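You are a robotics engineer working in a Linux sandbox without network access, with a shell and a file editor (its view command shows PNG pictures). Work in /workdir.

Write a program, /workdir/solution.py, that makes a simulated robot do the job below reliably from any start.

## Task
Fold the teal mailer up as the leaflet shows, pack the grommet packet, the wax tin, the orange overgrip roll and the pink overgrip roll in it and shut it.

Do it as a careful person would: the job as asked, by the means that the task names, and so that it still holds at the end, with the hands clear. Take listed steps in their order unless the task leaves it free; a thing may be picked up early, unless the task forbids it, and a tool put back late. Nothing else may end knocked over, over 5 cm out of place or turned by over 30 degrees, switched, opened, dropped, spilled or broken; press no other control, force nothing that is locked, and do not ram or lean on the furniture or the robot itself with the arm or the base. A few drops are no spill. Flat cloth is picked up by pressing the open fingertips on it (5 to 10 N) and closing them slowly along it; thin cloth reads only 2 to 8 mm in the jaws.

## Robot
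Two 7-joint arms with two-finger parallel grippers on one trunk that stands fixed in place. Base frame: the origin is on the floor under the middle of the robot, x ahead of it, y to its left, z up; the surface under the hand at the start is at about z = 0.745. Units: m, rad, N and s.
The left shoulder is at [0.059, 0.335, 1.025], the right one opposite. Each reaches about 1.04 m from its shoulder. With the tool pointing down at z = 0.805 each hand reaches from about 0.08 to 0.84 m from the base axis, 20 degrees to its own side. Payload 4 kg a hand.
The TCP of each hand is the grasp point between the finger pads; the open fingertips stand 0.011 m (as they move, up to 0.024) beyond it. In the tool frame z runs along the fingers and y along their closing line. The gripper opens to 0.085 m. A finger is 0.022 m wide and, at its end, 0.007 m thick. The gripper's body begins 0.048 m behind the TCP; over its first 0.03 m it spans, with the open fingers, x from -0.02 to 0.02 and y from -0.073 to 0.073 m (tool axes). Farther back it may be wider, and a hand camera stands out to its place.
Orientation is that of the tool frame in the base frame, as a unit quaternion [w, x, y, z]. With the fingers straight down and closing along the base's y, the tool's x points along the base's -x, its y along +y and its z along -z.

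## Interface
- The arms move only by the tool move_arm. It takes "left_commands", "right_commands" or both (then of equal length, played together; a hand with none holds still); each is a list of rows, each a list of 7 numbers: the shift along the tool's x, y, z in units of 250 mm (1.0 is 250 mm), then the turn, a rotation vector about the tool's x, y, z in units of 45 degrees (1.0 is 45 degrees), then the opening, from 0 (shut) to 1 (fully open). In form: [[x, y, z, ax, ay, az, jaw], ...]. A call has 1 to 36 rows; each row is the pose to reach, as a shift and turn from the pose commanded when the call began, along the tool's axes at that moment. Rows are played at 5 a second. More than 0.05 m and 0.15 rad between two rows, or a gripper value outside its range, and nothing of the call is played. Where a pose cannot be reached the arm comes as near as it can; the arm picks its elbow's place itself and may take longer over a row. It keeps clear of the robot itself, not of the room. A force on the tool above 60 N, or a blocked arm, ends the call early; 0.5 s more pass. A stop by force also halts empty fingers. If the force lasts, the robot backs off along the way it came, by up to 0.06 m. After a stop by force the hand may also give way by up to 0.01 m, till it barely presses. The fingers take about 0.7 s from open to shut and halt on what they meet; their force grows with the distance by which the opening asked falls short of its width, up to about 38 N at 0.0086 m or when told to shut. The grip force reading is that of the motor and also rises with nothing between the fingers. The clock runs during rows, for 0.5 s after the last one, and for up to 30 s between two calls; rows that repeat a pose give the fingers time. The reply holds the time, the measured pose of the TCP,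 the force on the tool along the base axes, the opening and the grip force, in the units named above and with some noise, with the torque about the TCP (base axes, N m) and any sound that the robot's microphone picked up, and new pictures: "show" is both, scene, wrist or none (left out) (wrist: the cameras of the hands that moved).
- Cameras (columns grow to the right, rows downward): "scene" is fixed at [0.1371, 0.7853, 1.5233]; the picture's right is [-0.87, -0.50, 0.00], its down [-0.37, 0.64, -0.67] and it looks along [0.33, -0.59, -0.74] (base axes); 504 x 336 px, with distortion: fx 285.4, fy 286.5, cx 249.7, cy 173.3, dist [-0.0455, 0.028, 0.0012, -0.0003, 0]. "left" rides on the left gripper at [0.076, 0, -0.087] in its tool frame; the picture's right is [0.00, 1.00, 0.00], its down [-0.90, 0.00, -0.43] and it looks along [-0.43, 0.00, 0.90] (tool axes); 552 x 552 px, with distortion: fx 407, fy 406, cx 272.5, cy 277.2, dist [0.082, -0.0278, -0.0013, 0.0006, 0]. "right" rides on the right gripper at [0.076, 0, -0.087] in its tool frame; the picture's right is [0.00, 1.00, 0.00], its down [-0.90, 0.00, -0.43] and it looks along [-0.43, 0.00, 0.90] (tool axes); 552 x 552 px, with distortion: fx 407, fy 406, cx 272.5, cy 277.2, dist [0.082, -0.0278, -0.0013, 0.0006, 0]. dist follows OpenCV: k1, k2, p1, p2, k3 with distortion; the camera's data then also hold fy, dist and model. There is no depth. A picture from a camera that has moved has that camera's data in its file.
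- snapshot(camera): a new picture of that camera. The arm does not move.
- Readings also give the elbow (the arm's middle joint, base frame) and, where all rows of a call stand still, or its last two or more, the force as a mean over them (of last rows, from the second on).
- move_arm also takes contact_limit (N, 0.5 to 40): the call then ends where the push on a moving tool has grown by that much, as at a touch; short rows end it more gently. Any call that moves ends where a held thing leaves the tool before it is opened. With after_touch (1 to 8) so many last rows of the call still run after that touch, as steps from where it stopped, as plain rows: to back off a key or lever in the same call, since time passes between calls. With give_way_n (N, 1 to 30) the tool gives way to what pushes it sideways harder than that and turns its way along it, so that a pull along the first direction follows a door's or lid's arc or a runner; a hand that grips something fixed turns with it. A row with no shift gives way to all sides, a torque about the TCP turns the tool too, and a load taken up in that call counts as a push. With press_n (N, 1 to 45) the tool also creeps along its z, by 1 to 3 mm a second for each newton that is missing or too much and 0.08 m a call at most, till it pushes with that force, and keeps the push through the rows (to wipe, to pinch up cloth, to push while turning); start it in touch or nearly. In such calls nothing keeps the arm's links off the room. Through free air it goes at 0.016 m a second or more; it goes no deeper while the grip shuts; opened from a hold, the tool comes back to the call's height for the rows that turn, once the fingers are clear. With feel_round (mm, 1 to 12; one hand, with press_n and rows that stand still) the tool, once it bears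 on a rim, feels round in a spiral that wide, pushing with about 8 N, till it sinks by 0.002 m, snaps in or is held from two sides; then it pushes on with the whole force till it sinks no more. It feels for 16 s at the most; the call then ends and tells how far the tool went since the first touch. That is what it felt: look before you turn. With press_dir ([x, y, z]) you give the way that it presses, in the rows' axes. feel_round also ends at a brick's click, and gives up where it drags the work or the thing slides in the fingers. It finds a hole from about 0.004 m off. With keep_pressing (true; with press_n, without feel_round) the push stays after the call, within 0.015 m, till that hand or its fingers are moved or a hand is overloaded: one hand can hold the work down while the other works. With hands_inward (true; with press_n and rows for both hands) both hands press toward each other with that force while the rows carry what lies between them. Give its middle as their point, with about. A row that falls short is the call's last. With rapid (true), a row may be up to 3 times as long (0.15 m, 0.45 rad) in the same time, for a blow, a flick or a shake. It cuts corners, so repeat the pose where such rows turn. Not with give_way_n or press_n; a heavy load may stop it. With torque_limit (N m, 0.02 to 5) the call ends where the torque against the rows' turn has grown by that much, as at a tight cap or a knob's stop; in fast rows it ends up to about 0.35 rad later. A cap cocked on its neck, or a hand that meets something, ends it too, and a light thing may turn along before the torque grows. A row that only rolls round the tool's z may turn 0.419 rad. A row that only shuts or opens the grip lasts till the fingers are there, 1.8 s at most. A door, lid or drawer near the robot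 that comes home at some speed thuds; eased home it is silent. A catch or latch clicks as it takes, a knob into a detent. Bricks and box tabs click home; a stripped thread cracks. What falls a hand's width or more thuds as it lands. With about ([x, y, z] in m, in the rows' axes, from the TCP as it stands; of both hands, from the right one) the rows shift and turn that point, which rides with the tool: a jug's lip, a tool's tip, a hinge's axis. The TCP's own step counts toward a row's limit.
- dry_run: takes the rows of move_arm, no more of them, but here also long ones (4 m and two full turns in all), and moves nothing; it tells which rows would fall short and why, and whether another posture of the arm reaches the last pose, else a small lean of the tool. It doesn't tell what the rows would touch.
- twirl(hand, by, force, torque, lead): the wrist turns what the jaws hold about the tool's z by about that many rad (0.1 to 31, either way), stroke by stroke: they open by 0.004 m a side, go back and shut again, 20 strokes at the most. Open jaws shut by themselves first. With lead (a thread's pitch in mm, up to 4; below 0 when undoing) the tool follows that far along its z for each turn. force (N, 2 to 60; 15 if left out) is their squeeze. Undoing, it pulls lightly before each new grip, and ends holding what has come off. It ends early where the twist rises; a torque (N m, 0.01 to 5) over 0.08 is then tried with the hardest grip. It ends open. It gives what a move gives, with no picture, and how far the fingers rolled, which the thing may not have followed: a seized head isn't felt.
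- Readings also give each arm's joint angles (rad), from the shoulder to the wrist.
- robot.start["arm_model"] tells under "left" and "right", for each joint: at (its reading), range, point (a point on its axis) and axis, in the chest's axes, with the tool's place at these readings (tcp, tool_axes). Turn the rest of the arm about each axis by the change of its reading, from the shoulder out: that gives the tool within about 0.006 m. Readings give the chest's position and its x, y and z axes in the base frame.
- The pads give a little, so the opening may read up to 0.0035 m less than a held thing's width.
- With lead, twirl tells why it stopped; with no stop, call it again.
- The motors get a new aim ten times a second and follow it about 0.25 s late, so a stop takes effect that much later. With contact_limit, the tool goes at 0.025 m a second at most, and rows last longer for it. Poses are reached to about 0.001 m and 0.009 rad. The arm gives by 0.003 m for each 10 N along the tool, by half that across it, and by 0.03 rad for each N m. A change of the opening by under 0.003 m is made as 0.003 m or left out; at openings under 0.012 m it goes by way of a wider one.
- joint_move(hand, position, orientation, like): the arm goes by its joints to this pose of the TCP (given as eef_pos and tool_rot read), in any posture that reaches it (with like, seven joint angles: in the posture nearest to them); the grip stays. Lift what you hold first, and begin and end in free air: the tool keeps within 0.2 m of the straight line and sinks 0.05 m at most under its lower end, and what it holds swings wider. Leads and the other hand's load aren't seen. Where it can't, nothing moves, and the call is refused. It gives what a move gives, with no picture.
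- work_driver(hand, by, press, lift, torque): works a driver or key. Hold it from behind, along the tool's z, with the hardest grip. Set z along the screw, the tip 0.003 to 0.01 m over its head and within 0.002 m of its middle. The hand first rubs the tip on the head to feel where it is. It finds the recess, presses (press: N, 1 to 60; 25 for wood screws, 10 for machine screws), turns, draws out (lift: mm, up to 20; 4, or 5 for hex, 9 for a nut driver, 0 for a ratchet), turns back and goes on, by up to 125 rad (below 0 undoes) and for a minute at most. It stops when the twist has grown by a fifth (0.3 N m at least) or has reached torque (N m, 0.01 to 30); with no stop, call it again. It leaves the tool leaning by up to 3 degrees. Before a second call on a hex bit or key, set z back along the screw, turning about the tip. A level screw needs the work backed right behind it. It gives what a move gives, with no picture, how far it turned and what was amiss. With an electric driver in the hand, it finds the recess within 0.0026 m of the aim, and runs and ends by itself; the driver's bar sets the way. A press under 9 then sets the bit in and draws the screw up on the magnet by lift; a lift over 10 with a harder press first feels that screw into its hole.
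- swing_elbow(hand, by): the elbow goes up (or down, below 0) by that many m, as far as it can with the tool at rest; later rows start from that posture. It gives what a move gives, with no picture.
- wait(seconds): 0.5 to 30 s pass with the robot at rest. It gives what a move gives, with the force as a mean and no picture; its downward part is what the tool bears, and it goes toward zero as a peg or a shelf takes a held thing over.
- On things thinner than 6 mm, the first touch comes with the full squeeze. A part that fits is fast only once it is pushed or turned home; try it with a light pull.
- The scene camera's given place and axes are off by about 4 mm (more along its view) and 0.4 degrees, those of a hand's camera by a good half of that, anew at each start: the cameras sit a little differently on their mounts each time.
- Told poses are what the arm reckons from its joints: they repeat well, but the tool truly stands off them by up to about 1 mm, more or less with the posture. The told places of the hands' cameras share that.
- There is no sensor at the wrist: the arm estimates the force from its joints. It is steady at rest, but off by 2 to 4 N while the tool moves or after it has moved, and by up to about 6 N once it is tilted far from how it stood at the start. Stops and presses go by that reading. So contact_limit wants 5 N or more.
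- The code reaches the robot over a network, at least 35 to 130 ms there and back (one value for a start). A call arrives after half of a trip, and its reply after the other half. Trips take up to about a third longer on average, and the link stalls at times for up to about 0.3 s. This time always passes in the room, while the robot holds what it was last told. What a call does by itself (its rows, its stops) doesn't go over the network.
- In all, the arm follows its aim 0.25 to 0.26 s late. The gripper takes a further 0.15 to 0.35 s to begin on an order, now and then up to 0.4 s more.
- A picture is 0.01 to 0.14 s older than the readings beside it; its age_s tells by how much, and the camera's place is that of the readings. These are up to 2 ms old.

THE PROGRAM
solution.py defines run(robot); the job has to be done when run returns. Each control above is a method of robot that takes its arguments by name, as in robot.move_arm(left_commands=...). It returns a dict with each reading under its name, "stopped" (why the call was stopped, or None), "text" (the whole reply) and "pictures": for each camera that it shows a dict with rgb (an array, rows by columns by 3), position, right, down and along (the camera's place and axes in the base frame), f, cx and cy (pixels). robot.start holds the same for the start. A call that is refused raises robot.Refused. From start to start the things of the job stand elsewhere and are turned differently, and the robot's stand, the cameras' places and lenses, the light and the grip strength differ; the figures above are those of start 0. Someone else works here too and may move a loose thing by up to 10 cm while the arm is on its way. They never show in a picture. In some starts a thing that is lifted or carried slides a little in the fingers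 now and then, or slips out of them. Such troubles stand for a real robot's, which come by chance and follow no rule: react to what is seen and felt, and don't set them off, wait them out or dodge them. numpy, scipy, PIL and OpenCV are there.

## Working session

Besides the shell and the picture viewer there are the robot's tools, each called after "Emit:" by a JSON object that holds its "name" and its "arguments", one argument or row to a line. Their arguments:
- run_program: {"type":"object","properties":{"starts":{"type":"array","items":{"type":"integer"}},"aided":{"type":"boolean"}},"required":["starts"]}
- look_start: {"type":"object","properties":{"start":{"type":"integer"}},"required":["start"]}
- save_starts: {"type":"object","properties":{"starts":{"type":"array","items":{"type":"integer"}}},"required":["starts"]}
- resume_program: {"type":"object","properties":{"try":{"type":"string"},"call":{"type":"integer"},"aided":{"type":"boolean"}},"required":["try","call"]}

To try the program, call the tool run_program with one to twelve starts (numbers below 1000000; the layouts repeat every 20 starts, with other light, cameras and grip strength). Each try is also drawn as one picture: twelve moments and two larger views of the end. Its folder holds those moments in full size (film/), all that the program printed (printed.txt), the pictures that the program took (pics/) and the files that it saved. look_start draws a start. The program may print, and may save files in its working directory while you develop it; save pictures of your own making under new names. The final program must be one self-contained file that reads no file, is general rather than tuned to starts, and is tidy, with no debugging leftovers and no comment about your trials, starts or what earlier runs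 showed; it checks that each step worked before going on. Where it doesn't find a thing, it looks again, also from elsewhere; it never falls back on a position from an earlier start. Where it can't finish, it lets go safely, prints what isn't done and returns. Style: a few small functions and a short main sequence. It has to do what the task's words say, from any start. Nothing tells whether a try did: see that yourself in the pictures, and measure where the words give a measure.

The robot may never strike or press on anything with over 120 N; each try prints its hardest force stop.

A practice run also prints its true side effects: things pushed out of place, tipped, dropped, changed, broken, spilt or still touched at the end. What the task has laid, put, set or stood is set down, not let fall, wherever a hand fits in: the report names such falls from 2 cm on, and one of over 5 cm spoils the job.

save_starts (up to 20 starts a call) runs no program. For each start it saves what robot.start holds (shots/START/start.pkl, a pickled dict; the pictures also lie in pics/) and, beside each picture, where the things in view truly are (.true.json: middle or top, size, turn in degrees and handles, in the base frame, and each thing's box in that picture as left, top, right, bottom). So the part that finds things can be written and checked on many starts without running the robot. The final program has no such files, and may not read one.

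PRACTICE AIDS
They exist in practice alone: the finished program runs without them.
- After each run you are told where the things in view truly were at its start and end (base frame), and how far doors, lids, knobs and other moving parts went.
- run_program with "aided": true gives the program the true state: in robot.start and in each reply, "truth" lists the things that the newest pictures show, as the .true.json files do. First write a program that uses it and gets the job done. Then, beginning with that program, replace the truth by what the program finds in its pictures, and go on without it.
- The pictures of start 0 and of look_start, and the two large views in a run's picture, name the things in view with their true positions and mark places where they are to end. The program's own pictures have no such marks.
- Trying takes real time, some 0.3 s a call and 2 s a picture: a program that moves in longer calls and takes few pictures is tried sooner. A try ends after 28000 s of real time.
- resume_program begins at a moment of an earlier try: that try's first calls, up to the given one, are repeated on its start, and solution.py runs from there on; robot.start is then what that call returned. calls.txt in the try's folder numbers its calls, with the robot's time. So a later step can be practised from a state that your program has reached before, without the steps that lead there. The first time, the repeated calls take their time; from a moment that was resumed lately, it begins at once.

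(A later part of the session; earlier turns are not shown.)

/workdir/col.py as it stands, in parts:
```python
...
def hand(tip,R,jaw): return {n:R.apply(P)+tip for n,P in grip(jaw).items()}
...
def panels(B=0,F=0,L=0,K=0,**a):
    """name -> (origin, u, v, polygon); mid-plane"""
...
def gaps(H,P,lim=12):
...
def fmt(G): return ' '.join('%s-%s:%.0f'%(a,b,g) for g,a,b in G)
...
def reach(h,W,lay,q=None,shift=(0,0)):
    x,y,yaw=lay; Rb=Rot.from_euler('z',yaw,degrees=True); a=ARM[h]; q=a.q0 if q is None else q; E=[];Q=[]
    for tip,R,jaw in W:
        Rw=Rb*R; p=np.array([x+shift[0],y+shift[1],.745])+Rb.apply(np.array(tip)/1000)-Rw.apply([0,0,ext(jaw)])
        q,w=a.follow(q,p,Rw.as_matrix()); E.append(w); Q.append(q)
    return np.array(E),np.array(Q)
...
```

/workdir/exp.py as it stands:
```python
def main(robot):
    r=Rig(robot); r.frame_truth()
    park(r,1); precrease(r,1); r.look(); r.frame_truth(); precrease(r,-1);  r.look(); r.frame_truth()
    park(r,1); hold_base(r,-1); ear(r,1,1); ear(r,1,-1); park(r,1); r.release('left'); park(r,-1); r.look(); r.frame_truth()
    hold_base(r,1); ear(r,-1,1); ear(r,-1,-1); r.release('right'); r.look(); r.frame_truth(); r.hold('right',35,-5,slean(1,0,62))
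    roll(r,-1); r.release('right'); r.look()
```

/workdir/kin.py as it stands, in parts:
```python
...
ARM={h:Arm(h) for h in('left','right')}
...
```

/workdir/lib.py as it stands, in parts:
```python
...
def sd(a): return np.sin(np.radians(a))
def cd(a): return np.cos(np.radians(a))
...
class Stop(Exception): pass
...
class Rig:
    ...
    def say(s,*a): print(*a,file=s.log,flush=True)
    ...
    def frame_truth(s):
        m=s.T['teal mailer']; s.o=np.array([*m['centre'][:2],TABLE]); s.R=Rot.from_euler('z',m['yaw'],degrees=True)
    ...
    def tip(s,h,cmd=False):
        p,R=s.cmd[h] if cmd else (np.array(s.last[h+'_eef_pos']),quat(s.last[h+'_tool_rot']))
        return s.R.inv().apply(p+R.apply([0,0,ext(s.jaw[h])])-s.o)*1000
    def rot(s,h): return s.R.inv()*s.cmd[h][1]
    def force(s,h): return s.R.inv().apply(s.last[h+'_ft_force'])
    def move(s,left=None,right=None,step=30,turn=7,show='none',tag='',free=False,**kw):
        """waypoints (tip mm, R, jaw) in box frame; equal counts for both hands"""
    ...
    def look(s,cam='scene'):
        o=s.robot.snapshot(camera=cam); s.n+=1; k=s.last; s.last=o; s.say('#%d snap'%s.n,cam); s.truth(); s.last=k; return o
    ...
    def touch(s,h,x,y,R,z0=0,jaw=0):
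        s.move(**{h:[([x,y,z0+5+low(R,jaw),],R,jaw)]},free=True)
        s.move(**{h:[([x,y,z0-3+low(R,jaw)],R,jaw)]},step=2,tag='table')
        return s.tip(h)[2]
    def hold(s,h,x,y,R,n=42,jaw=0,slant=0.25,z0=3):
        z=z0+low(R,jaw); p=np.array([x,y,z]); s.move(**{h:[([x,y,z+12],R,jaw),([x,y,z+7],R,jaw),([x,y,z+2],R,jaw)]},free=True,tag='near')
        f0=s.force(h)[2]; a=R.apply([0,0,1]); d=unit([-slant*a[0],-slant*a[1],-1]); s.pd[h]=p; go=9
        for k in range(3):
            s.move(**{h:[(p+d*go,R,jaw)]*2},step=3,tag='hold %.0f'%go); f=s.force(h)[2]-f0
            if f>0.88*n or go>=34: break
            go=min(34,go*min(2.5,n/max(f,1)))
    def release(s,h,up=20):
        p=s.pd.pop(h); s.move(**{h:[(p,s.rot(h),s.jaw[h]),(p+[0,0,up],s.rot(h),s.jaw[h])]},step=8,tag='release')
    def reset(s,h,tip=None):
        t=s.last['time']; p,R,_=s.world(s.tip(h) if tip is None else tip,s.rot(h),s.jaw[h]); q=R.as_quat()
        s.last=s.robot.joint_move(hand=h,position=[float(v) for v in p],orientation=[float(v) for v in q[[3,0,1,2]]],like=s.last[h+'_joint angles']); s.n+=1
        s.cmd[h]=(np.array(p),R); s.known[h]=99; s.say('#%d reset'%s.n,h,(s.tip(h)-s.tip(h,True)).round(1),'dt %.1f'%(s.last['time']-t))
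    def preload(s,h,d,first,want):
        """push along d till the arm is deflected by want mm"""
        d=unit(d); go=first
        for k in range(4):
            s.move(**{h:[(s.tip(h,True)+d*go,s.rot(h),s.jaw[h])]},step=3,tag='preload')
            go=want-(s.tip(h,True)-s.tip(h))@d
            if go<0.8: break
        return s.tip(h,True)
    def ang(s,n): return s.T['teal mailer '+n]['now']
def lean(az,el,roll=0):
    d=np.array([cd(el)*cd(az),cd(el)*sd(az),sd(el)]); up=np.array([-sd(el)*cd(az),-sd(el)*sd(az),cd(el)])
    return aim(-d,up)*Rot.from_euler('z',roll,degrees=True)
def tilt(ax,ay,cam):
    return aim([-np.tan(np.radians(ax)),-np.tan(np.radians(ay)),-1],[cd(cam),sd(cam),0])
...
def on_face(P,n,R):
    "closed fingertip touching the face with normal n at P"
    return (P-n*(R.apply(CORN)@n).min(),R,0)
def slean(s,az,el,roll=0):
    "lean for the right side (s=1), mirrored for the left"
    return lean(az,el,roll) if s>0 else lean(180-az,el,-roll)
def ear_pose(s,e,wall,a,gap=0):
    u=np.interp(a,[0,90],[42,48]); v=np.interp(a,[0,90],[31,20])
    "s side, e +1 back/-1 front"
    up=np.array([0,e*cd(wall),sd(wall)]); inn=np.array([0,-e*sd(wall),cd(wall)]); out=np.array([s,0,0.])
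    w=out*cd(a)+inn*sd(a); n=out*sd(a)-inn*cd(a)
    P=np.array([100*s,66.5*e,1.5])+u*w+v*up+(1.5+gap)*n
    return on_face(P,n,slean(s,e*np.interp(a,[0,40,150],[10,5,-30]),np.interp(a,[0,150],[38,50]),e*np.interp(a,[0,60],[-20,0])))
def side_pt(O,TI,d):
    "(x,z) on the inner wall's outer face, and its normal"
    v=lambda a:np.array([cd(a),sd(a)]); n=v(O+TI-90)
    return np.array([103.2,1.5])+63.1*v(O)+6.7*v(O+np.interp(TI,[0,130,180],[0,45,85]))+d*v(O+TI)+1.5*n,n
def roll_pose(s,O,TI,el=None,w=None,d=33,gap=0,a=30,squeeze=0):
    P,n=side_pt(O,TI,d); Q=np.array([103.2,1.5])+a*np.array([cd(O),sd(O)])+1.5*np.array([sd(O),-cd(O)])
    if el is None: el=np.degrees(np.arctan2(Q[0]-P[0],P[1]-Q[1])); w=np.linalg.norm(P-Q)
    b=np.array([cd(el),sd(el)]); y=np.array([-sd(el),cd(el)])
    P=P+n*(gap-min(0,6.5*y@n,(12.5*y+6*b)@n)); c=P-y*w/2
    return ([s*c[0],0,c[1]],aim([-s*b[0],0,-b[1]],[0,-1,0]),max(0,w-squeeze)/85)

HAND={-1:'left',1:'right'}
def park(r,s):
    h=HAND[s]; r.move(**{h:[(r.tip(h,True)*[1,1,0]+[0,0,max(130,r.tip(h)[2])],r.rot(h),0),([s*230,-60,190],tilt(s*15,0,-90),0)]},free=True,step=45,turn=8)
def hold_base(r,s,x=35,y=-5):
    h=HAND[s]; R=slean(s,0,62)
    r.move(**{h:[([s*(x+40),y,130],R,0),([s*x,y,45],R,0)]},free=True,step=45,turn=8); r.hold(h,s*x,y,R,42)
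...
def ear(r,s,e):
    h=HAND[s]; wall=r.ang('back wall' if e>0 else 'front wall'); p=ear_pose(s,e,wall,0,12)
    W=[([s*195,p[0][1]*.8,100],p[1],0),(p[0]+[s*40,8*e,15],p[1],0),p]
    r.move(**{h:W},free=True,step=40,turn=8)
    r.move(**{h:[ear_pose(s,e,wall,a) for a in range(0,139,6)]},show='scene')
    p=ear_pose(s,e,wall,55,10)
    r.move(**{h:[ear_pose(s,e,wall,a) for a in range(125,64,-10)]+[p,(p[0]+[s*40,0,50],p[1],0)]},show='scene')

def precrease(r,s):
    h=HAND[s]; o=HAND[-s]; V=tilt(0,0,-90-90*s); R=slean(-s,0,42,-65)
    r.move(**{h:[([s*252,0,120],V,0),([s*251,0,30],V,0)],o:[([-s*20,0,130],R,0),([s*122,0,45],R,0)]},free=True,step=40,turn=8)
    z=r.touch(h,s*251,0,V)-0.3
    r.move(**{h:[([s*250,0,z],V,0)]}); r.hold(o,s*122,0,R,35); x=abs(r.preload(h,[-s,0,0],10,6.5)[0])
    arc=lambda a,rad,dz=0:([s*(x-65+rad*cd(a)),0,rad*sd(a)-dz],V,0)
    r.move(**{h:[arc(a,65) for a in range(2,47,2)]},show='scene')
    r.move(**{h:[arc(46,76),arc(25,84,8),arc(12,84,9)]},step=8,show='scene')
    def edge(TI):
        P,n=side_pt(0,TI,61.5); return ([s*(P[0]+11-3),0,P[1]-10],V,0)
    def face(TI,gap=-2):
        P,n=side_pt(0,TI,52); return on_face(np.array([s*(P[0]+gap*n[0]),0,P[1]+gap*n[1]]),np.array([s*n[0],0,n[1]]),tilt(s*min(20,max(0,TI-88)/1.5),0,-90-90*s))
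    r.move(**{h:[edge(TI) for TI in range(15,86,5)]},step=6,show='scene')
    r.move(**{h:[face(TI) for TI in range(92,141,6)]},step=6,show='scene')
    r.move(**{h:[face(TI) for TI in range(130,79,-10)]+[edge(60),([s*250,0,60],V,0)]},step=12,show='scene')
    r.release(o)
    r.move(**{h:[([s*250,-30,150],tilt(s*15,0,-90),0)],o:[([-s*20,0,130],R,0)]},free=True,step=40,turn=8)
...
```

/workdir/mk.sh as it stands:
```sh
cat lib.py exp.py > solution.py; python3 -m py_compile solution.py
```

```bash
cd /workdir && cat > t1.py <<'EOF'
from col import *
from lib import *
import itertools
def ep(s,e,wall,a,gap,R,u,v):
    up=np.array([0,e*cd(wall),sd(wall)]); inn=np.array([0,-e*sd(wall),cd(wall)]); out=np.array([s,0,0.])
    w=out*cd(a)+inn*sd(a); n=out*sd(a)-inn*cd(a)
    return on_face(np.array([100*s,66.5*e,1.5])+u*w+v*up+(1.5+gap)*n,n,R)
for a,gap,u,v in((0,0,44,33),(20,0,44,31),(45,0,44,30),(70,0,46,25)):
    P=panels(B=62,F=71,rT=20,rI=44,rbe=a); P={k:P[k] for k in('rI','rW','L','rbe','B')}; res=[]
    for az,el,roll in itertools.product((-15,0,15,30),(45,55,65),(-90,-60,-30,0,30,60,90)):
        G=[g for g in gaps(hand(*ep(1,1,62,a,gap,lean(az,el,roll),u,v)),P,20) if not(g[1] in('pad','back') and (g[2]=='rbe' and g[0]>-3 or g[2]=='table'))]
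        res.append((round(G[0][0]) if G else 20,az,el,roll,fmt(G[:1])))
    print(a,sorted(res)[::-1][:12])
EOF
time python3 t1.py
```

```text
0 [(20, 30, 45, 0, 'link-rbe:20'), (19, 30, 45, 60, 'link-rbe:19'), (18, 30, 55, 0, 'link-rbe:18'), (16, 30, 45, -30, 'link-rW:16'), (16, 15, 45, 60, 'link-rbe:16'), (13, 15, 55, 60, 'cam-rW:13'), (11, 15, 45, 90, 'link-rW:11'), (11, 15, 45, -90, 'link-rW:11'), (10, 15, 45, -60, 'link-rW:10'), (9, 15, 55, 0, 'link-rI:9'), (9, 15, 55, -30, 'link-rI:9'), (9, 15, 45, 30, 'cam-rW:9')]
20 [(20, 30, 45, 90, ''), (20, 30, 45, -90, ''), (16, 30, 55, 90, 'link2-rW:16'), (16, 30, 55, -90, 'link2-rW:16'), (16, 15, 55, 90, 'link-rbe:16'), (16, 15, 55, -90, 'link-rbe:16'), (16, 15, 45, 90, 'link2-rI:16'), (16, 15, 45, 60, 'link2-rI:16'), (16, 15, 45, -90, 'link2-rI:16'), (15, 15, 65, 90, 'link-rbe:15'), (15, 15, 65, -90, 'link-rbe:15'), (14, 30, 65, 30, 'link2-rW:14')]
45 [(19, 15, 65, 30, 'link-rbe:19'), (19, 15, 55, 30, 'link2-rI:19'), (18, 30, 55, 30, 'link2-rW:18'), (18, 0, 65, 30, 'link-rbe:18'), (17, 0, 65, 0, 'link-rW:17'), (16, 30, 45, 30, 'link2-rI:16'), (16, 0, 55, 0, 'link2-rI:16'), (16, -15, 65, 0, 'link-rbe:16'), (16, -15, 55, 0, 'link2-rI:16'), (15, -15, 65, 30, 'link-rI:15'), (15, -15, 65, -30, 'link-rbe:15'), (14, 0, 55, 30, 'link2-rI:14')]
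70 [(20, 15, 55, 30, ''), (20, 0, 55, 0, ''), (20, -15, 55, 0, ''), (19, 30, 65, -30, 'link-rbe:19'), (19, 15, 65, 30, 'link-rbe:19'), (19, 15, 65, -30, 'link-rbe:19'), (19, 15, 65, -90, 'link-rI:19'), (19, 0, 65, 30, 'link-rbe:19'), (19, 0, 55, 30, 'link-rI:19'), (19, -15, 55, -30, 'link-rbe:19'), (18, 30, 45, 30, 'link2-rW:18'), (18, 0, 65, 0, 'link-rbe:18')]
real	0m3.568s
user	0m3.722s
sys	0m0.013s
```

```bash
cd /workdir && python3 - <<'EOF'
s=open('lib.py').read()
a=s.index("    return on_face(P,n,slean(s,e*np.interp(a,[0,40,150]"); b=s.index('\n',a)
s=s[:a]+"    k=lambda *v:np.interp(a,[0,20,45,70,140],v)\n    return on_face(P,n,slean(s,e*k(24,20,8,-3,-25),k(50,56,62,60,55),e*k(-5,10,15,5,0)))"+s[b:]
s=s.replace("u=np.interp(a,[0,90],[42,48]); v=np.interp(a,[0,90],[31,20])","u=np.interp(a,[0,90],[44,48]); v=np.interp(a,[0,45,100],[33,30,20])")
s=s.replace("W=[([s*195,p[0][1]*.8,100],p[1],0),(p[0]+[s*40,8*e,15],p[1],0),p]","W=[([s*200,p[0][1]+20*e,110],p[1],0),(p[0]+[s*30,20*e,40],p[1],0),p]")
s=s.replace("+[p,(p[0]+[s*40,0,50],p[1],0)]","+[p,(p[0]+[s*20,0,60],p[1],0)]")
open('lib.py','w').write(s)
EOF
sh mk.sh; cat > t1.py <<'EOF'
from col import *
from lib import *
for e,w in((1,62),(-1,71)):
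  for a,g in((0,12),(0,0),(15,0),(30,0),(45,0),(60,0),(55,10),(90,0),(138,0)):
    print(a,fmt(gaps(hand(*ear_pose(1,e,w,a,g)),panels(B=62,F=71,rT=20,rI=44,**({'rbe':a} if e>0 else {'rbe':72,'rfe':a})),16)))
p=ear_pose(1,1,62,0,12)
for t in([200,p[0][1]+20,110],p[0]+[30,20,40],p[0]+[15,10,20]): print(fmt(gaps(hand(t,p[1],0),panels(B=62,F=71,rT=20,rI=44),20)))
for s in(1,-1):
  W=[([s*140,-130,100],tilt(0,0,-90),0)]+[([s*200,125,110],ear_pose(s,1,62,0)[1],0)]+[ear_pose(s,1,62,a) for a in(0,75,140,60)]+[([s*200,-120,110],ear_pose(s,-1,71,0)[1],0)]+[ear_pose(s,-1,71,a) for a in(0,75,140,60)]
  for y in(.2,.33):
    E,Q=reach(HAND[s],W,(.45,y,-90)); a=ARM[HAND[s]]; print(s,y,(E*1000).round(),np.minimum(Q-a.lim[:,0],a.lim[:,1]-Q).min(0).round(2))
EOF
python3 t1.py
```

```text
0 pad-table:9 back-rbe:10 pad-rbe:14 back-table:14
0 back-rbe:0 pad-rbe:2 pad-table:15
15 back-rbe:0 pad-rbe:3 link-rI:6
30 back-rbe:0 pad-rbe:4 link-rI:15
45 back-rbe:0 pad-rbe:3
60 back-rbe:0 pad-rbe:1
55 back-rbe:10 pad-rbe:12
90 pad-rbe:0 back-rbe:3
138 pad-rbe:0 back-rbe:3
0 back-rfe:12 pad-table:16
0 back-rfe:0 pad-rfe:4 link-rI:16
15 back-rfe:0 pad-rfe:4 link-rI:6
30 back-rfe:0 pad-rfe:3 link-rI:16
45 back-rfe:0 pad-rfe:3
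60 back-rfe:0 pad-rfe:1
55 back-rfe:10 pad-rfe:12
90 pad-rfe:0 back-rfe:3
138 pad-rfe:0 back-rfe:3


back-rbe:16 pad-rbe:18
1 0.2 [0. 0. 0. 0. 0. 0. 0. 0. 0. 0. 0.] [2.47 1.02 1.99 0.02 2.5  0.89 1.24]
1 0.33 [0. 0. 0. 0. 0. 0. 0. 0. 0. 0. 0.] [2.23 0.92 2.35 0.3  2.58 0.87 1.33]
-1 0.2 [0. 0. 0. 0. 0. 0. 0. 0. 0. 0. 0.] [1.45 0.97 2.17 0.19 2.69 0.38 0.28]
-1 0.33 [0. 2. 0. 0. 0. 0. 0. 0. 0. 0. 0.] [1.55 0.87 1.81 0.31 2.29 0.   0.27]
```

Emit:
{"name": "resume_program", "arguments": {
  "try": "026_start11",
  "call": 49,
  "aided": true
}}

```text
start 11: the program ran to its end; ended at 294 s after 81 calls; force stops 0; side effects: none; picture: runs/030_start11/film.png
truly, at the start (base frame, m): teal mailer middle [0.457, 0.202, 0.746], turned -92.0 degrees; grommet packet middle [0.446, -0.135, 0.765], turned 1.0 degrees; teal mailer inside top [0.461, 0.201, 0.748], turned -92.0 degrees; wax tin middle [0.529, -0.139, 0.764], turned -3.0 degrees; orange overgrip roll middle [0.441, -0.235, 0.767], turned -3.0 degrees; pink overgrip roll middle [0.525, -0.239, 0.767], turned 17.0 degrees; order board middle [0.485, -0.185, 0.749], turned -3.0 degrees; teal mailer back wall middle [0.555, 0.197, 0.746], turned to -0.0 degrees (shut 90.0, open 0.0); teal mailer left outer wall middle [0.462, 0.336, 0.746], turned to 0.0 degrees (shut 90.0, open 0.0); teal mailer left back ear middle [0.559, 0.327, 0.746], turned to 0.0 degrees (shut 90.0, open 0.0); teal mailer front wall middle [0.359, 0.206, 0.746], turned to 0.0 degrees (shut 90.0, open 0.0); teal mailer left wall top middle [0.464, 0.371, 0.746], turned to 0.0 degrees (shut 90.0, open 0.0); teal mailer lid middle [0.651, 0.193, 0.746], turned to 0.0 degrees (shut 90.0, open 0.0); teal mailer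 left front ear middle [0.365, 0.335, 0.746], turned to -0.0 degrees (shut 90.0, open 0.0); teal mailer right outer wall middle [0.451, 0.067, 0.746], turned to 0.0 degrees (shut 90.0, open 0.0); teal mailer right back ear middle [0.548, 0.068, 0.746], turned to 0.0 degrees (shut 90.0, open 0.0)
truly, at the end (base frame, m): teal mailer middle [0.463, 0.204, 0.746], turned -92.0 degrees; grommet packet middle [0.446, -0.135, 0.765], turned 1.0 degrees; teal mailer inside top [0.467, 0.204, 0.748], turned -92.0 degrees; wax tin middle [0.529, -0.139, 0.764], turned -3.0 degrees; teal mailer right front ear middle [0.407, 0.096, 0.785], turned to 69.6 degrees (shut 90.0, open 0.0); teal mailer front wall middle [0.384, 0.207, 0.775], turned to 67.2 degrees (shut 90.0, open 0.0); teal mailer right back ear middle [0.518, 0.091, 0.787], turned to 67.8 degrees (shut 90.0, open 0.0); teal mailer left front ear middle [0.414, 0.316, 0.785], turned to 69.6 degrees (shut 90.0, open 0.0); teal mailer right outer wall middle [0.458, 0.069, 0.747], turned to 0.1 degrees (shut 90.0, open 0.0); teal mailer left back ear middle [0.525, 0.313, 0.787], turned to 68.6 degrees (shut 90.0, open 0.0); teal mailer back wall middle [0.546, 0.202, 0.773], turned to 57.5 degrees (shut 90.0, open 0.0); teal mailer left inner wall middle [0.468, 0.379, 0.778], turned to 83.5 degrees (shut 90.0, open 0.0); teal mailer left outer wall middle [0.467, 0.339, 0.747], turned to 0.0 degrees (shut 90.0, open 0.0); teal mailer right wall top middle [0.457, 0.035, 0.747], turned to -0.1 degrees (shut 90.0, open 0.0); teal mailer left lid wing middle [0.6, 0.316, 0.857], turned to 4.5 degrees (shut 90.0, open 0.0); teal mailer left wall top middle [0.468, 0.374, 0.747], turned to 3.5 degrees (shut 90.0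, open 0.0)
truly, parts that move: teal mailer back wall turns from 90 (shut) to 0 (open) degrees: -0 at the start, -0 to 61.6 on the way, 57.5 at the end; teal mailer left outer wall turns from 90 (shut) to 0 (open) degrees: 0 at the start, 0 to 2.8 on the way, 0 at the end; teal mailer left back ear turns from 90 (shut) to 0 (open) degrees: 0 at the start, -1.1 to 136 on the way, 68.6 at the end; teal mailer front wall turns from 90 (shut) to 0 (open) degrees: 0 at the start, 0 to 71.1 on the way, 67.2 at the end; teal mailer left wall top turns from 90 (shut) to 0 (open) degrees: 0 at the start, -0.1 to 15.3 on the way, 3.5 at the end; teal mailer lid turns from 90 (shut) to 0 (open) degrees: 0 at the start, 0 to 0.7 on the way, 0.4 at the end; teal mailer left front ear turns from 90 (shut) to 0 (open) degrees: -0 at the start, -0.7 to 137.9 on the way, 69.6 at the end; teal mailer right outer wall turns from 90 (shut) to 0 (open) degrees: 0 at the start, 0 to 0.2 on the way, 0.1 at the end
```

```bash
cd /workdir && ./lg 120 | cut -c1-240 | grep -e '(' -e reach -e preload -e stop | sed 's/ lW=4\.[0-9]//; s/ L=0\.[0-9]//'
```

```text
  ([0.459, 0.203, -92.0, 0) B=61.6 F=71.1 rbe=-1.1 rfe=-0.7
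#9 preload R[245.6 -1.5 0.9] d[5.6 -1.5 0.6] a0.4 F[7 0 5] hold[-1 -7 37] 
#10 preload R[245.7 -1.5 0.9] d[6.6 -1.5 0.6] a0.6 F[9 -0 6] hold[-1 -7 37] 
#11 R[225.6 -1.3 48] d[6.3 -1.3 1.2] a0.6 F[10 -2 7] hold[-2 -6 37]   ([0.459, 0.203, -92.0, 0) B=61.6 F=71.1 lfe=-0.7 rI=35.5 rT=12.9 rbe=-1.1 rfe=-0.7
#12 R[256.7 -1.3 8.1] d[0.4 -1.3 -0.4] a0.3 F[-1 -1 1] hold[-2 -6 37]   ([0.459, 0.203, -92.0, 0) B=61.6 F=71.1 lfe=-0.7 rI=11.9 rbe=-1.1 rfe=-0.7
#13 R[187.2 -1.5 55.8] d[0.2 -1.5 -0.2] a0.2 F[1 0 -1] hold[-1 -6 37]   ([0.459, 0.203, -92.0, 0) B=61.6 F=71.0 lfe=-0.7 rI=75.0 rT=13.4 rbe=-1.1 rfe=-0.7
#14 R[132.8 -1.1 42.9] d[0.2 -1.1 0.1] a0.3 F[1 -1 1] hold[-1 -6 37]   ([0.459, 0.203, -92.0, 0) B=61.5 F=71.0 lfe=-0.7 rI=129.1 rT=9.3 rbe=-1.1 rfe=-0.7
#15 R[249.9 -1.4 60.4] d[-0.1 -1.4 0.4] a0.2 F[-1 -1 -0] hold[-2 -6 37]   ([0.46, 0.203, -92.0, 0) B=61.5 F=71.0 lfe=-0.7 rI=52.6 rbe=-1.1 rfe=-0.7
#18 snap scene  ([0.46, 0.203, -92.0, 0) B=61.5 F=71.0 lbe=-1.1 lfe=-0.7 rI=52.6
#27 preload L[-245.3 -0.7 0.5] d[-5.3 -0.7 0.9] a0.7 F[-8 1 -0] hold[6 -10 35] 
#28 preload L[-245.2 -0.6 0.5] d[-6.4 -0.6 0.9] a0.8 F[-9 -0 -0] hold[6 -10 34] 
#29 L[-223.6 -0.7 49.4] d[-4.6 -0.7 2.6] a0.7 F[-8 -1 2] hold[5 -10 34]   ([0.46, 0.203, -92.0, 0) B=61.5 F=71.0 lI=35.1 lT=15.1 lbe=-1.1 lfe=-0.7 rbe=-1.1 rfe=-0.7
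#30 L[-256.6 0.4 8.8] d[-0.6 0.4 0.3] a0.2 F[1 -1 -1] hold[5 -10 34]   ([0.46, 0.203, -92.0, 0) B=61.5 F=71.0 lI=11.7 lbe=-1.0 lfe=-0.7 rbe=-1.1 rfe=-0.7
#31 L[-187.4 -0 56.3] d[-0.4 -0 0.3] a0.3 F[-3 -0 -2] hold[5 -9 34]   ([0.46, 0.203, -92.0, 0) B=61.5 F=71.0 lI=72.7 lT=15.3 lbe=-1.0 lfe=-0.7 rbe=-1.0 rfe=-0.7
#32 L[-132.9 0.2 43.5] d[-0.3 0.2 0.8] a0.2 F[-2 -2 -1] hold[4 -9 34]   ([0.46, 0.203, -92.0, 0) B=61.5 F=71.0 lI=125.4 lbe=-1.0 lfe=-0.7 rbe=-1.0 rfe=-0.7
#33 L[-250.3 0.2 60.7] d[-0.3 0.2 0.7] a0.3 F[-0 -0 0] hold[4 -9 33]   ([0.461, 0.204, -92.0, 0) B=61.5 F=71.0 lI=50.7 lT=1.2 lbe=-1.0 lfe=-0.7 rbe=-1.0 rfe=-0.7
#36 snap scene  ([0.46, 0.203, -92.0, 0) B=61.3 F=71.0 lI=50.7 lT=1.2 rbe=-1.0 rfe=-0.7
#43 R[71.2 40.3 38] d[0.7 -1.6 0.2] a0.1 F[-0 -2 -0] hold[1 -8 42]   ([0.461, 0.203, -92.0, 0) B=61.4 F=71.0 lT=1.2 lbe=-1.0 lfe=-0.7 rI=52.6 rbe=135.1 rfe=-0.7
#44 R[167.9 58.6 97] d[0.1 -1.1 -0.3] a0.1 F[-1 -1 -0] hold[1 -8 42]   ([0.461, 0.203, -92.0, 0) B=58.7 F=71.0 lT=1.2 lbe=-1.0 lfe=-0.7 rI=52.6 rbe=67.9
#46 R[71.4 -35.6 34.2] d[0 -0.3 0.8] a0.2 F[-1 -1 -0] hold[1 -8 42]   ([0.461, 0.203, -92.0, 0) B=58.7 F=69.9 lT=1.2 lbe=-1.0 lfe=-0.7 rI=52.6 rbe=67.9 rfe=137.5
#47 R[167.8 -53.7 96.3] d[0.4 -0.3 0.5] a0.3 F[-1 -1 -1] hold[1 -8 42]   ([0.461, 0.203, -92.0, 0) B=58.7 F=67.3 lT=1.2 lbe=-1.0 lfe=-0.7 rI=52.6 rfe=69.7
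#51 snap scene  ([0.461, 0.203, -92.0, 0) lI=50.7 lT=1.2 lfe=-0.7 rI=52.6 rbe=67.9 rfe=69.7
#58 L[-71.1 43.4 39.9] d[-0.9 -0.4 1.2] a0.1 F[-2 -2 -1] hold[7 -11 41]   ([0.461, 0.203, -92.0, 0) B=60.5 F=67.3 lI=50.7 lT=1.2 lbe=136.0 lfe=-0.7 rbe=67.9 rfe=69.6
#59 L[-168 61 98.3] d[-0.1 -0.3 0.7] a0.2 F[0 -1 -3] hold[7 -11 41]   ([0.462, 0.203, -92.0, 0) B=58.3 F=67.3 lI=50.7 lT=1.2 lbe=68.6 rI=52.6 rbe=67.8 rfe=69.6
#61 L[-71.5 -37 35.4] d[-0.4 0.7 0.1] a0.2 F[-1 -2 -2] hold[7 -11 41]   ([0.462, 0.204, -92.0, 0) B=58.3 F=70.5 lI=50.7 lT=1.3 lbe=68.6 lfe=137.9 rI=52.6 rbe=67.8 rfe=69.6
#62 L[-168.1 -56.2 97.6] d[-0.5 -0.4 1.1] a0.1 F[-1 -1 -4] hold[7 -11 41]   ([0.462, 0.204, -92.0, 0) B=58.3 F=67.2 lI=50.7 lT=1.3 lbe=68.6 lfe=69.6 rI=52.6 rbe=67.8 rfe=69.6
#64 snap scene  ([0.462, 0.204, -92.0, 0) B=58.3 F=67.2 lI=50.7 lT=1.3 lbe=68.6 lfe=69.6 rI=52.6 rbe=67.8 rfe=69.6
#70 L[-121.5 0.2 63.5] d[-0.8 0.2 0.8] a0.2 F[-3 -3 -1] hold[8 -10 43]   ([0.462, 0.204, -92.0, 0) B=58.3 F=67.2 lI=124.5 lO=2.8 lbe=68.7 lfe=69.6 rI=52.7 rbe=67.8 rfe=69.6
#71 L[-99.9 0 53.9] d[-0.9 0 0.5] a0.4 F[-3 -3 -1] hold[8 -9 43]   ([0.462, 0.204, -92.0, 0) B=58.3 F=67.2 lI=148.2 lbe=74.2 lfe=76.8 rI=52.7 rbe=67.8 rfe=69.6
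#72 L[-94.1 0.2 49] d[-0.9 0.2 0.3] a0.2 F[-1 -3 -1] hold[8 -9 43]   ([0.462, 0.204, -92.0, 0) B=58.1 F=67.2 lI=145.6 lbe=74.1 lfe=75.1 rI=52.7 rbe=67.8 rfe=69.6  w 47.7 0.2
#73 L[-90.9 -0.1 42.9] d[-1.1 -0.1 1] a0.1 F[0 -1 -1] hold[8 -9 43]   ([0.463, 0.204, -92.0, 0) B=57.6 F=67.2 lI=143.1 lbe=74.0 lfe=74.0 rI=52.7 rbe=67.8 rfe=69.6  w 39.7 0.0
#74 L[-92 -0.3 33.6] d[-0.6 -0.3 -0.2] a0.3 F[0 0 -1] hold[7 -9 42]   ([0.463, 0.204, -92.0, 0) B=57.5 F=67.2 lI=83.6 lT=3.5 lbe=68.6 lfe=69.6 rI=52.7 rbe=67.8 rfe=69.6  w 25.9 0.1
#75 L[-96.9 0.4 30.1] d[-0.3 0.4 -0.1] a0.1 F[0 0 0] hold[7 -9 42]   ([0.463, 0.204, -92.0, 0) B=57.5 F=67.2 lI=83.6 lT=3.5 lbe=68.6 lfe=69.6 rI=52.7 rbe=67.8 rfe=69.6  w 14.1 0.1
#76 L[-100 0.3 29.5] d[-0.1 0.3 0.2] a0.3 F[-2 4 1] hold[7 -9 43]   ([0.463, 0.204, -92.0, 0) B=57.5 F=67.2 lI=83.6 lT=3.5 lfe=69.6 rI=52.7 rbe=67.8 rfe=69.6  w 7.7 0.1
#77 L[-100.2 0.1 29.6] d[-0.3 0.1 0.2] a0.4 F[1 -1 0] hold[8 -9 42]   ([0.463, 0.204, -92.0, 0) B=57.5 F=67.2 lI=83.6 lT=3.5 lbe=68.6 lfe=69.6 rI=52.7 rbe=67.8 rfe=69.6  w 0.0 29.0
#78 L[-99.9 0.1 29.5] d[-0 0.1 0.2] a0.4 F[1 -1 0] hold[7 -9 42]   ([0.463, 0.204, -92.0, 0) B=57.5 F=67.2 lI=83.6 lT=3.5 lbe=68.6 lfe=69.6 rI=52.7 rbe=67.8 rfe=69.6
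#79 L[-100.2 0.3 100.1] d[-0.4 0.3 0.8] a0.4 F[1 -2 -3] hold[7 -9 42]   ([0.463, 0.205, -92.0, 0) B=57.5 F=67.2 lI=83.6 lT=3.5 lbe=68.6 lfe=69.6 rI=52.7 rfe=69.6
#81 snap scene  ([0.463, 0.204, -92.0, 0) B=57.5 F=67.2 lI=83.5 lT=3.5 lbe=68.6 lfe=69.6 rbe=67.8 rfe=69.6
```

```bash
cd /workdir
python3 - <<'EOF'
s=open('lib.py').read()
a=s.index("    k=lambda *v:np.interp(a,[0,20,45,70,140],v)"); b=s.index('\n',s.index('\n',a)+1)
s=s[:a]+"    return on_face(P,n,slean(s,e*np.interp(a,[0,40,150],[10,5,-30]),np.interp(a,[0,150],[40,52]),e*np.interp(a,[0,60],[-20,0])))"+s[b:]
s=s.replace("W=[([s*200,p[0][1]+20*e,110],p[1],0),(p[0]+[s*30,20*e,40],p[1],0),p]","W=[([s*195,p[0][1]*.8,100],p[1],0),(p[0]+[s*40,8*e,15],p[1],0),p]")
s=s.replace("[0,130,180],[0,45,85]","[0,30,140,165,180],[0,12,15,40,80]")
a=s.index('def precrease(r,s):')
s=s[:a]+'''
def crease(r,s):
    h=HAND[s]; V=tilt(0,0,-90-90*s)
    r.move(**{h:[([s*252,0,120],V,0),([s*251,0,30],V,0)]},free=True,step=40,turn=8)
    z=r.touch(h,s*251,0,V)-0.3
    r.move(**{h:[([s*250,0,z],V,0)]}); x=abs(r.preload(h,[-s,0,0],10,6.5)[0])
    arc=lambda a,rad,dz=0:([s*(x-65+rad*cd(a)),0,rad*sd(a)-dz],V,0)
    r.move(**{h:[arc(a,65) for a in range(2,47,2)]},show='scene')
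    r.move(**{h:[arc(46,76),arc(25,84,8),arc(12,84,9)]},step=8)
    def at(O,TI,gap=0):
        P,n=side_pt(O,TI,61.5 if O+TI<90 else 49.5); return ([s*(P[0]+11-1+gap),0,P[1]-(12 if O+TI<90 else 0)],V,0)
    def path(*P,**k): r.move(**{h:[at(*t) for a,b in zip(P,P[1:]) for t in np.linspace(a,b,int(np.abs(np.subtract(a,b)).max()/5)+2)[1:]]},step=8,**k)
    path((0,12),(0,82),show='scene')
    path((0,82),(45,78),show='scene')
    path((45,78),(86,72),show='scene')
    path((86,72),(55,85),show='scene')
    path((55,85),(52,112),show='scene')
    path((52,112),(45,60))
    r.move(**{h:[at(40,45,20)]},show='scene')
def roll(r,s,show='scene'):
    h=HAND[s]; d=38; p=roll_pose(s,40,50,38,30,gap=15,d=d)
    r.move(**{h:[(p[0]+np.array([s*35,0,25]),p[1],p[2]),p]},free=True,step=30,turn=8)
    r.move(**{h:[roll_pose(s,*a,d=d) for a in((42,52,38,30),(54,68,36,45),(64,84,34,56))]},step=6,turn=3,show=show)
    P=[(72,98),(78,110),(84,128),(89,150),(90,170),(90,180)]
    r.move(**{h:[roll_pose(s,*P[0],d=d)]},step=5,turn=3,show=show)
    for a,b in zip(P,P[1:]):
        r.move(**{h:[roll_pose(s,*t,squeeze=1,d=d) for t in np.linspace(a,b,5)[1:]]},step=6,turn=3,show=show); r.say('   w %.1f'%(r.last[h+'_grip_width']*1000),r.last[h+'_grip_force'])
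        if r.force(h)[2]>30: raise Stop()
    p=(np.array([s*100,0,29.]),tilt(0,0,-90))
    r.move(**{h:[(p[0],p[1],0)]*3},show=show); r.say('   w %.1f'%(r.last[h+'_grip_width']*1000),r.last[h+'_grip_force'])
    r.move(**{h:[(p[0]-[0,0,10],p[1],0)]},step=2,show='both'); r.say('   w %.1f'%(r.last[h+'_grip_width']*1000),r.last[h+'_grip_force'])
    r.move(**{h:[(p[0],p[1],.25)]*3},show=show)
    r.move(**{h:[(p[0]+np.array([0,0,70]),p[1],.25)]},show='both')
'''
open('lib.py','w').write(s)
EOF
cat > exp.py <<'EOF'
def main(robot):
    r=Rig(robot); r.frame_truth()
    park(r,1); hold_base(r,-1); ear(r,1,1); ear(r,1,-1); park(r,1); r.release('left'); park(r,-1); r.look(); r.frame_truth()
    hold_base(r,1); ear(r,-1,1); ear(r,-1,-1); r.release('right'); r.look(); r.frame_truth(); r.hold('right',35,-5,slean(1,0,62))
    crease(r,-1); roll(r,-1); r.release('right'); r.look()
EOF
sh mk.sh
```

```text
(no output)
```

Emit:
{"name": "resume_program", "arguments": {
  "try": "026_start11",
  "call": 49,
  "aided": true
}}

```text
start 11: the program ran to its end; ended at 228 s after 52 calls; force stops 0; side effects: ml box is still touched; ml box left inner is still touched; picture: runs/031_start11/film.png
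truly, at the start (base frame, m): teal mailer middle [0.457, 0.202, 0.746], turned -92.0 degrees; grommet packet middle [0.446, -0.135, 0.765], turned 1.0 degrees; teal mailer inside top [0.461, 0.201, 0.748], turned -92.0 degrees; wax tin middle [0.529, -0.139, 0.764], turned -3.0 degrees; orange overgrip roll middle [0.441, -0.235, 0.767], turned -3.0 degrees; pink overgrip roll middle [0.525, -0.239, 0.767], turned 17.0 degrees; order board middle [0.485, -0.185, 0.749], turned -3.0 degrees; teal mailer back wall middle [0.555, 0.197, 0.746], turned to -0.0 degrees (shut 90.0, open 0.0); teal mailer left outer wall middle [0.462, 0.336, 0.746], turned to 0.0 degrees (shut 90.0, open 0.0); teal mailer left back ear middle [0.559, 0.327, 0.746], turned to 0.0 degrees (shut 90.0, open 0.0); teal mailer front wall middle [0.359, 0.206, 0.746], turned to 0.0 degrees (shut 90.0, open 0.0); teal mailer left wall top middle [0.464, 0.371, 0.746], turned to 0.0 degrees (shut 90.0, open 0.0); teal mailer lid middle [0.651, 0.193, 0.746], turned to 0.0 degrees (shut 90.0, open 0.0); teal mailer left front ear middle [0.365, 0.335, 0.746], turned to -0.0 degrees (shut 90.0, open 0.0); teal mailer right outer wall middle [0.451, 0.067, 0.746], turned to 0.0 degrees (shut 90.0, open 0.0); teal mailer right back ear middle [0.548, 0.068, 0.746], turned to 0.0 degrees (shut 90.0, open 0.0)
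truly, at the end (base frame, m): teal mailer middle [0.462, 0.204, 0.746], turned -92.0 degrees; grommet packet middle [0.446, -0.135, 0.765], turned 1.0 degrees; teal mailer inside top [0.466, 0.204, 0.748], turned -92.0 degrees; wax tin middle [0.529, -0.139, 0.764], turned -3.0 degrees; teal mailer left inner wall middle [0.464, 0.266, 0.818], turned to 70.5 degrees (shut 90.0, open 0.0); teal mailer left front ear middle [0.412, 0.296, 0.786], turned to 108.6 degrees (shut 90.0, open 0.0); teal mailer right front ear middle [0.405, 0.095, 0.785], turned to 68.3 degrees (shut 90.0, open 0.0); teal mailer front wall middle [0.383, 0.207, 0.775], turned to 65.8 degrees (shut 90.0, open 0.0); teal mailer right back ear middle [0.515, 0.093, 0.787], turned to 70.5 degrees (shut 90.0, open 0.0); teal mailer right outer wall middle [0.458, 0.069, 0.747], turned to 0.1 degrees (shut 90.0, open 0.0); teal mailer back wall middle [0.544, 0.202, 0.774], turned to 61.1 degrees (shut 90.0, open 0.0); teal mailer right wall top middle [0.456, 0.035, 0.747], turned to -0.0 degrees (shut 90.0, open 0.0); teal mailer left lid wing middle [0.593, 0.316, 0.861], turned to 4.5 degrees (shut 90.0, open 0.0); teal mailer right inner wall middle [0.455, 0.0, 0.747], turned to -0.0 degrees (shut 90.0, open 0.0); teal mailer lid middle [0.59, 0.2, 0.859], turned to 0.4 degrees (shut 90.0, open 0.0); teal mailer tuck flap middle [0.634, 0.199, 0.94], turned to 0.1 degrees (shut 90.0, open 0.0)
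truly, parts that move: teal mailer back wall turns from 90 (shut) to 0 (open) degrees: -0 at the start, -0 to 61.6 on the way, 61.1 at the end; teal mailer left outer wall turns from 90 (shut) to 0 (open) degrees: 0 at the start, 0 to 84.9 on the way, 84.9 at the end; teal mailer left back ear turns from 90 (shut) to 0 (open) degrees: 0 at the start, -1.1 to 137.5 on the way, 81.7 at the end; teal mailer front wall turns from 90 (shut) to 0 (open) degrees: 0 at the start, 0 to 71.1 on the way, 65.8 at the end; teal mailer left wall top turns from 90 (shut) to 0 (open) degrees: 0 at the start, -0.1 to 16 on the way, 4.7 at the end; teal mailer lid turns from 90 (shut) to 0 (open) degrees: 0 at the start, 0 to 0.7 on the way, 0.4 at the end; teal mailer left front ear turns from 90 (shut) to 0 (open) degrees: -0 at the start, -0.7 to 137.4 on the way, 108.6 at the end; teal mailer right outer wall turns from 90 (shut) to 0 (open) degrees: 0 at the start, 0 to 0.1 on the way, 0.1 at the end
STOP
```

```bash
cd /workdir && ./lg 120 | cut -c1-260 | grep -e '(' -e reach -e stop | sed 's/ lW=4\.[0-9]//; s/ L=0\.[0-9]//; s/ r[bf]e=[0-9.]*//g; s/ hold\[[^]]*\]//' | tail -22
```

```text
  ([0.459, 0.203, -92.0, 0) B=61.6 F=71.1-1.1-0.7
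#7 R[70.6 41.3 36.3] d[0.5 -0.9 -1.1] a0.1 F[-1 -2 -2]   ([0.459, 0.203, -92.0, 0) B=57.9 F=71.1 lbe=-1.1 lfe=-0.7-0.7
#8 R[165.9 57.4 97.4] d[0.2 -0.8 -0.6] a0.3 F[-1 -2 -1]   ([0.459, 0.203, -92.0, 0) B=56.6 F=71.1 lbe=-1.1 lfe=-0.7
#10 R[71.1 -36.4 33.4] d[0.2 -0.7 0.2] a0.3 F[0 -0 -1]   ([0.459, 0.203, -92.0, 0) B=56.6 F=67.7 lbe=-1.1 lfe=-0.7
#11 R[166 -52.3 95.9] d[0.7 -0.2 -0.3] a0.1 F[-1 -2 -1]   ([0.459, 0.203, -92.0, 0) B=56.6 F=65.7 lbe=-1.1 lfe=-0.7
#15 snap scene  ([0.46, 0.203, -92.0, 0) lfe=-0.7
#22 L[-69.4 45.7 39] d[0.2 -0.1 -0.1] a0.1 F[-1 -0 -2]   ([0.46, 0.203, -92.0, 0) B=58.2 F=65.7 lbe=137.5 lfe=-0.7
#23 L[-166.3 61.4 98.7] d[-0.5 -0.1 0.1] a0.2 F[0 -3 -3]   ([0.46, 0.203, -92.0, 0) B=56.8 F=65.6 lbe=71.7
#25 L[-71.2 -38.6 36] d[-0.8 0.8 0.3] a0.3 F[-1 -2 -4]   ([0.46, 0.203, -92.0, 0) B=56.8 F=69.1 lbe=71.7 lfe=137.4
#26 L[-166.4 -55.2 97.5] d[-0.8 0.4 0.1] a0.3 F[1 -2 -5]   ([0.46, 0.204, -92.0, 0) B=56.8 F=66.3 lbe=71.7 lfe=69.6
#28 snap scene  ([0.46, 0.203, -92.0, 0) B=56.8 F=66.3 lbe=71.7 lfe=69.6
#39 L[-224 -0.2 49.3] d[-4.9 -0.2 2.5] a0.6 F[-7 -1 3]   ([0.461, 0.204, -92.0, 0) B=56.8 F=66.3 lI=34.3 lT=16.0 lbe=71.7 lfe=69.5
#41 L[-193.1 -0.1 52.4] d[-0.3 -0.1 0.6] a0.1 F[-0 -0 1]   ([0.461, 0.204, -92.0, 0) B=56.7 F=66.3 lI=61.0 lO=5.8 lT=15.7 lbe=71.7 lfe=69.5
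#42 L[-136.4 0.1 94.4] d[-0.8 0.1 0.2] a0.3 F[-2 -1 -1]   ([0.461, 0.204, -92.0, 0) B=56.7 F=66.2 lI=55.1 lO=51.4 lT=14.1 lbe=71.6 lfe=69.8
#43 L[-71.7 0.3 91] d[-0.5 0.3 -0] a0.1 F[-3 -0 -0]   ([0.461, 0.204, -92.0, 0) B=57.6 F=64.7 lI=50.3 lfe=95.8
#44 L[-116 0.3 92.9] d[-1.1 0.3 0.5] a0.2 F[0 2 -0]   ([0.461, 0.204, -92.0, 0) B=57.9 F=64.7 lI=43.9 lO=74.7 lT=8.8 lbe=80.6 lfe=82.1
#45 L[-106.8 0.3 80.2] d[0.8 0.3 7.7] a0.3 F[-3 -4 17]   ([0.461, 0.204, -92.0, 0) B=58.2 F=64.7 lI=59.7 lO=81.0 lbe=86.1 lfe=85.3
#47 L[-192.8 0.1 96.8] d[-0.3 0.1 0.3] a0.1 F[0 -1 -1]   ([0.461, 0.204, -92.0, 0) B=58.7 F=64.7 lI=30.6 lO=43.3 lT=4.7 lbe=71.7 lfe=69.6
#49 L[-116.6 0.4 63] d[-0.1 0.4 0] a0.3 F[-0 -6 -0]   ([0.462, 0.204, -92.0, 0) B=57.5 F=64.2 lI=50.3 lO=76.7 lbe=81.7 lfe=83.1
#50 L[-100.2 0.5 56.9] d[-0.2 0.5 4] a0.4 F[0 -2 7]   ([0.462, 0.204, -92.0, 0) B=57.8 F=64.2 lI=59.2 lO=84.9 lfe=87.1
#51 L[-93.6 0.6 57.1] d[1 0.6 8.8] a1.3 F[1 -4 15]   ([0.462, 0.204, -92.0, 0) B=59.0 F=64.3 lI=64.8 lfe=95.3  w 50.6 9.4
#52 L[-87 1 59.4] d[4.8 1 17.8] a2.8 F[4 -7 34]   ([0.462, 0.204, -92.0, 0) B=61.1 F=65.8 lI=70.5 lfe=108.5  w 42.2 16.2
```

```bash
cd /workdir
cat >> lib.py <<'EOF'
def ear_press(r,s,B,F,be=70):
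    h=HAND[s]; R=tilt(s*5,0,-90-90*s+180*0); u=53*sd(be); X=s*(100+53*cd(be))
    def at(t,dz=0,lead=0):
        b,f=B+(91-B)*t,F+(91-F)*t; Y=lambda a:66.5+49.5*cd(a)-u*sd(a); Z=lambda a:1.5+49.5*sd(a)+u*cd(a)
        return ([X,(Y(b)-Y(f))/2,(Z(b)+Z(f))/2+dz],R,(Y(b)+Y(f)-13)/85)
    r.move(**{h:[([X,0,125],R,at(0)[2]),at(0,10)]},free=True,step=30,turn=8)
    r.move(**{h:[at(0,-1)]},step=4,show='both')
    T=np.linspace(0,1,17); r.move(**{h:[(*at(t,-1.5)[:2],at(min(1,t+.06))[2]) for t in T[1:]]},show='both')
    r.pd[h]=np.array(at(1)[0])
    r.move(**{h:[at(1,-12)]},step=3,show='scene')
EOF
cat > exp.py <<'EOF'
def main(robot):
    r=Rig(robot); r.frame_truth()
    r.move(right=[(r.tip('right')+[10,0,70],r.rot('right'),0)],step=15); r.reset('right'); r.reset('left')
    ear_press(r,1,58.7,64.7,69.5)
    if r.ang('back wall')<80: raise Stop()
    roll(r,-1); r.release('right',50); r.look()
EOF
sh mk.sh; cat > t1.py <<'EOF'
from col import *
from lib import *
for cam in(180,0):
  R=tilt(5,0,cam)
  for B,F,t,w in((58,65,[118,3,68],79),(75,78,[118,2,62],50),(90,90,[118,0,51],20)):
    print(cam,fmt(gaps(hand(t,R,w/85),panels(B=B,F=F,be=70,fe=70),20)))
EOF
python3 t1.py
```

```text
180 pad-rbe:-2 pad-rfe:0 back-rbe:4 back-rfe:6
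180 pad-rbe:-1 pad-rfe:1 back-rbe:3 back-rfe:5
180 link-rW:-2 pad-rbe:0 pad-rfe:0 back-rfe:2 back-rbe:2 link2-rW:17 wrist-K:19 link-L:19
0 pad-rbe:-2 pad-rfe:0 back-rbe:4 back-rfe:6
0 pad-rbe:-1 pad-rfe:1 back-rbe:3 back-rfe:5
0 link-rW:-2 pad-rbe:0 pad-rfe:0 back-rbe:2 back-rfe:2 link2-rW:17 link-L:19
```

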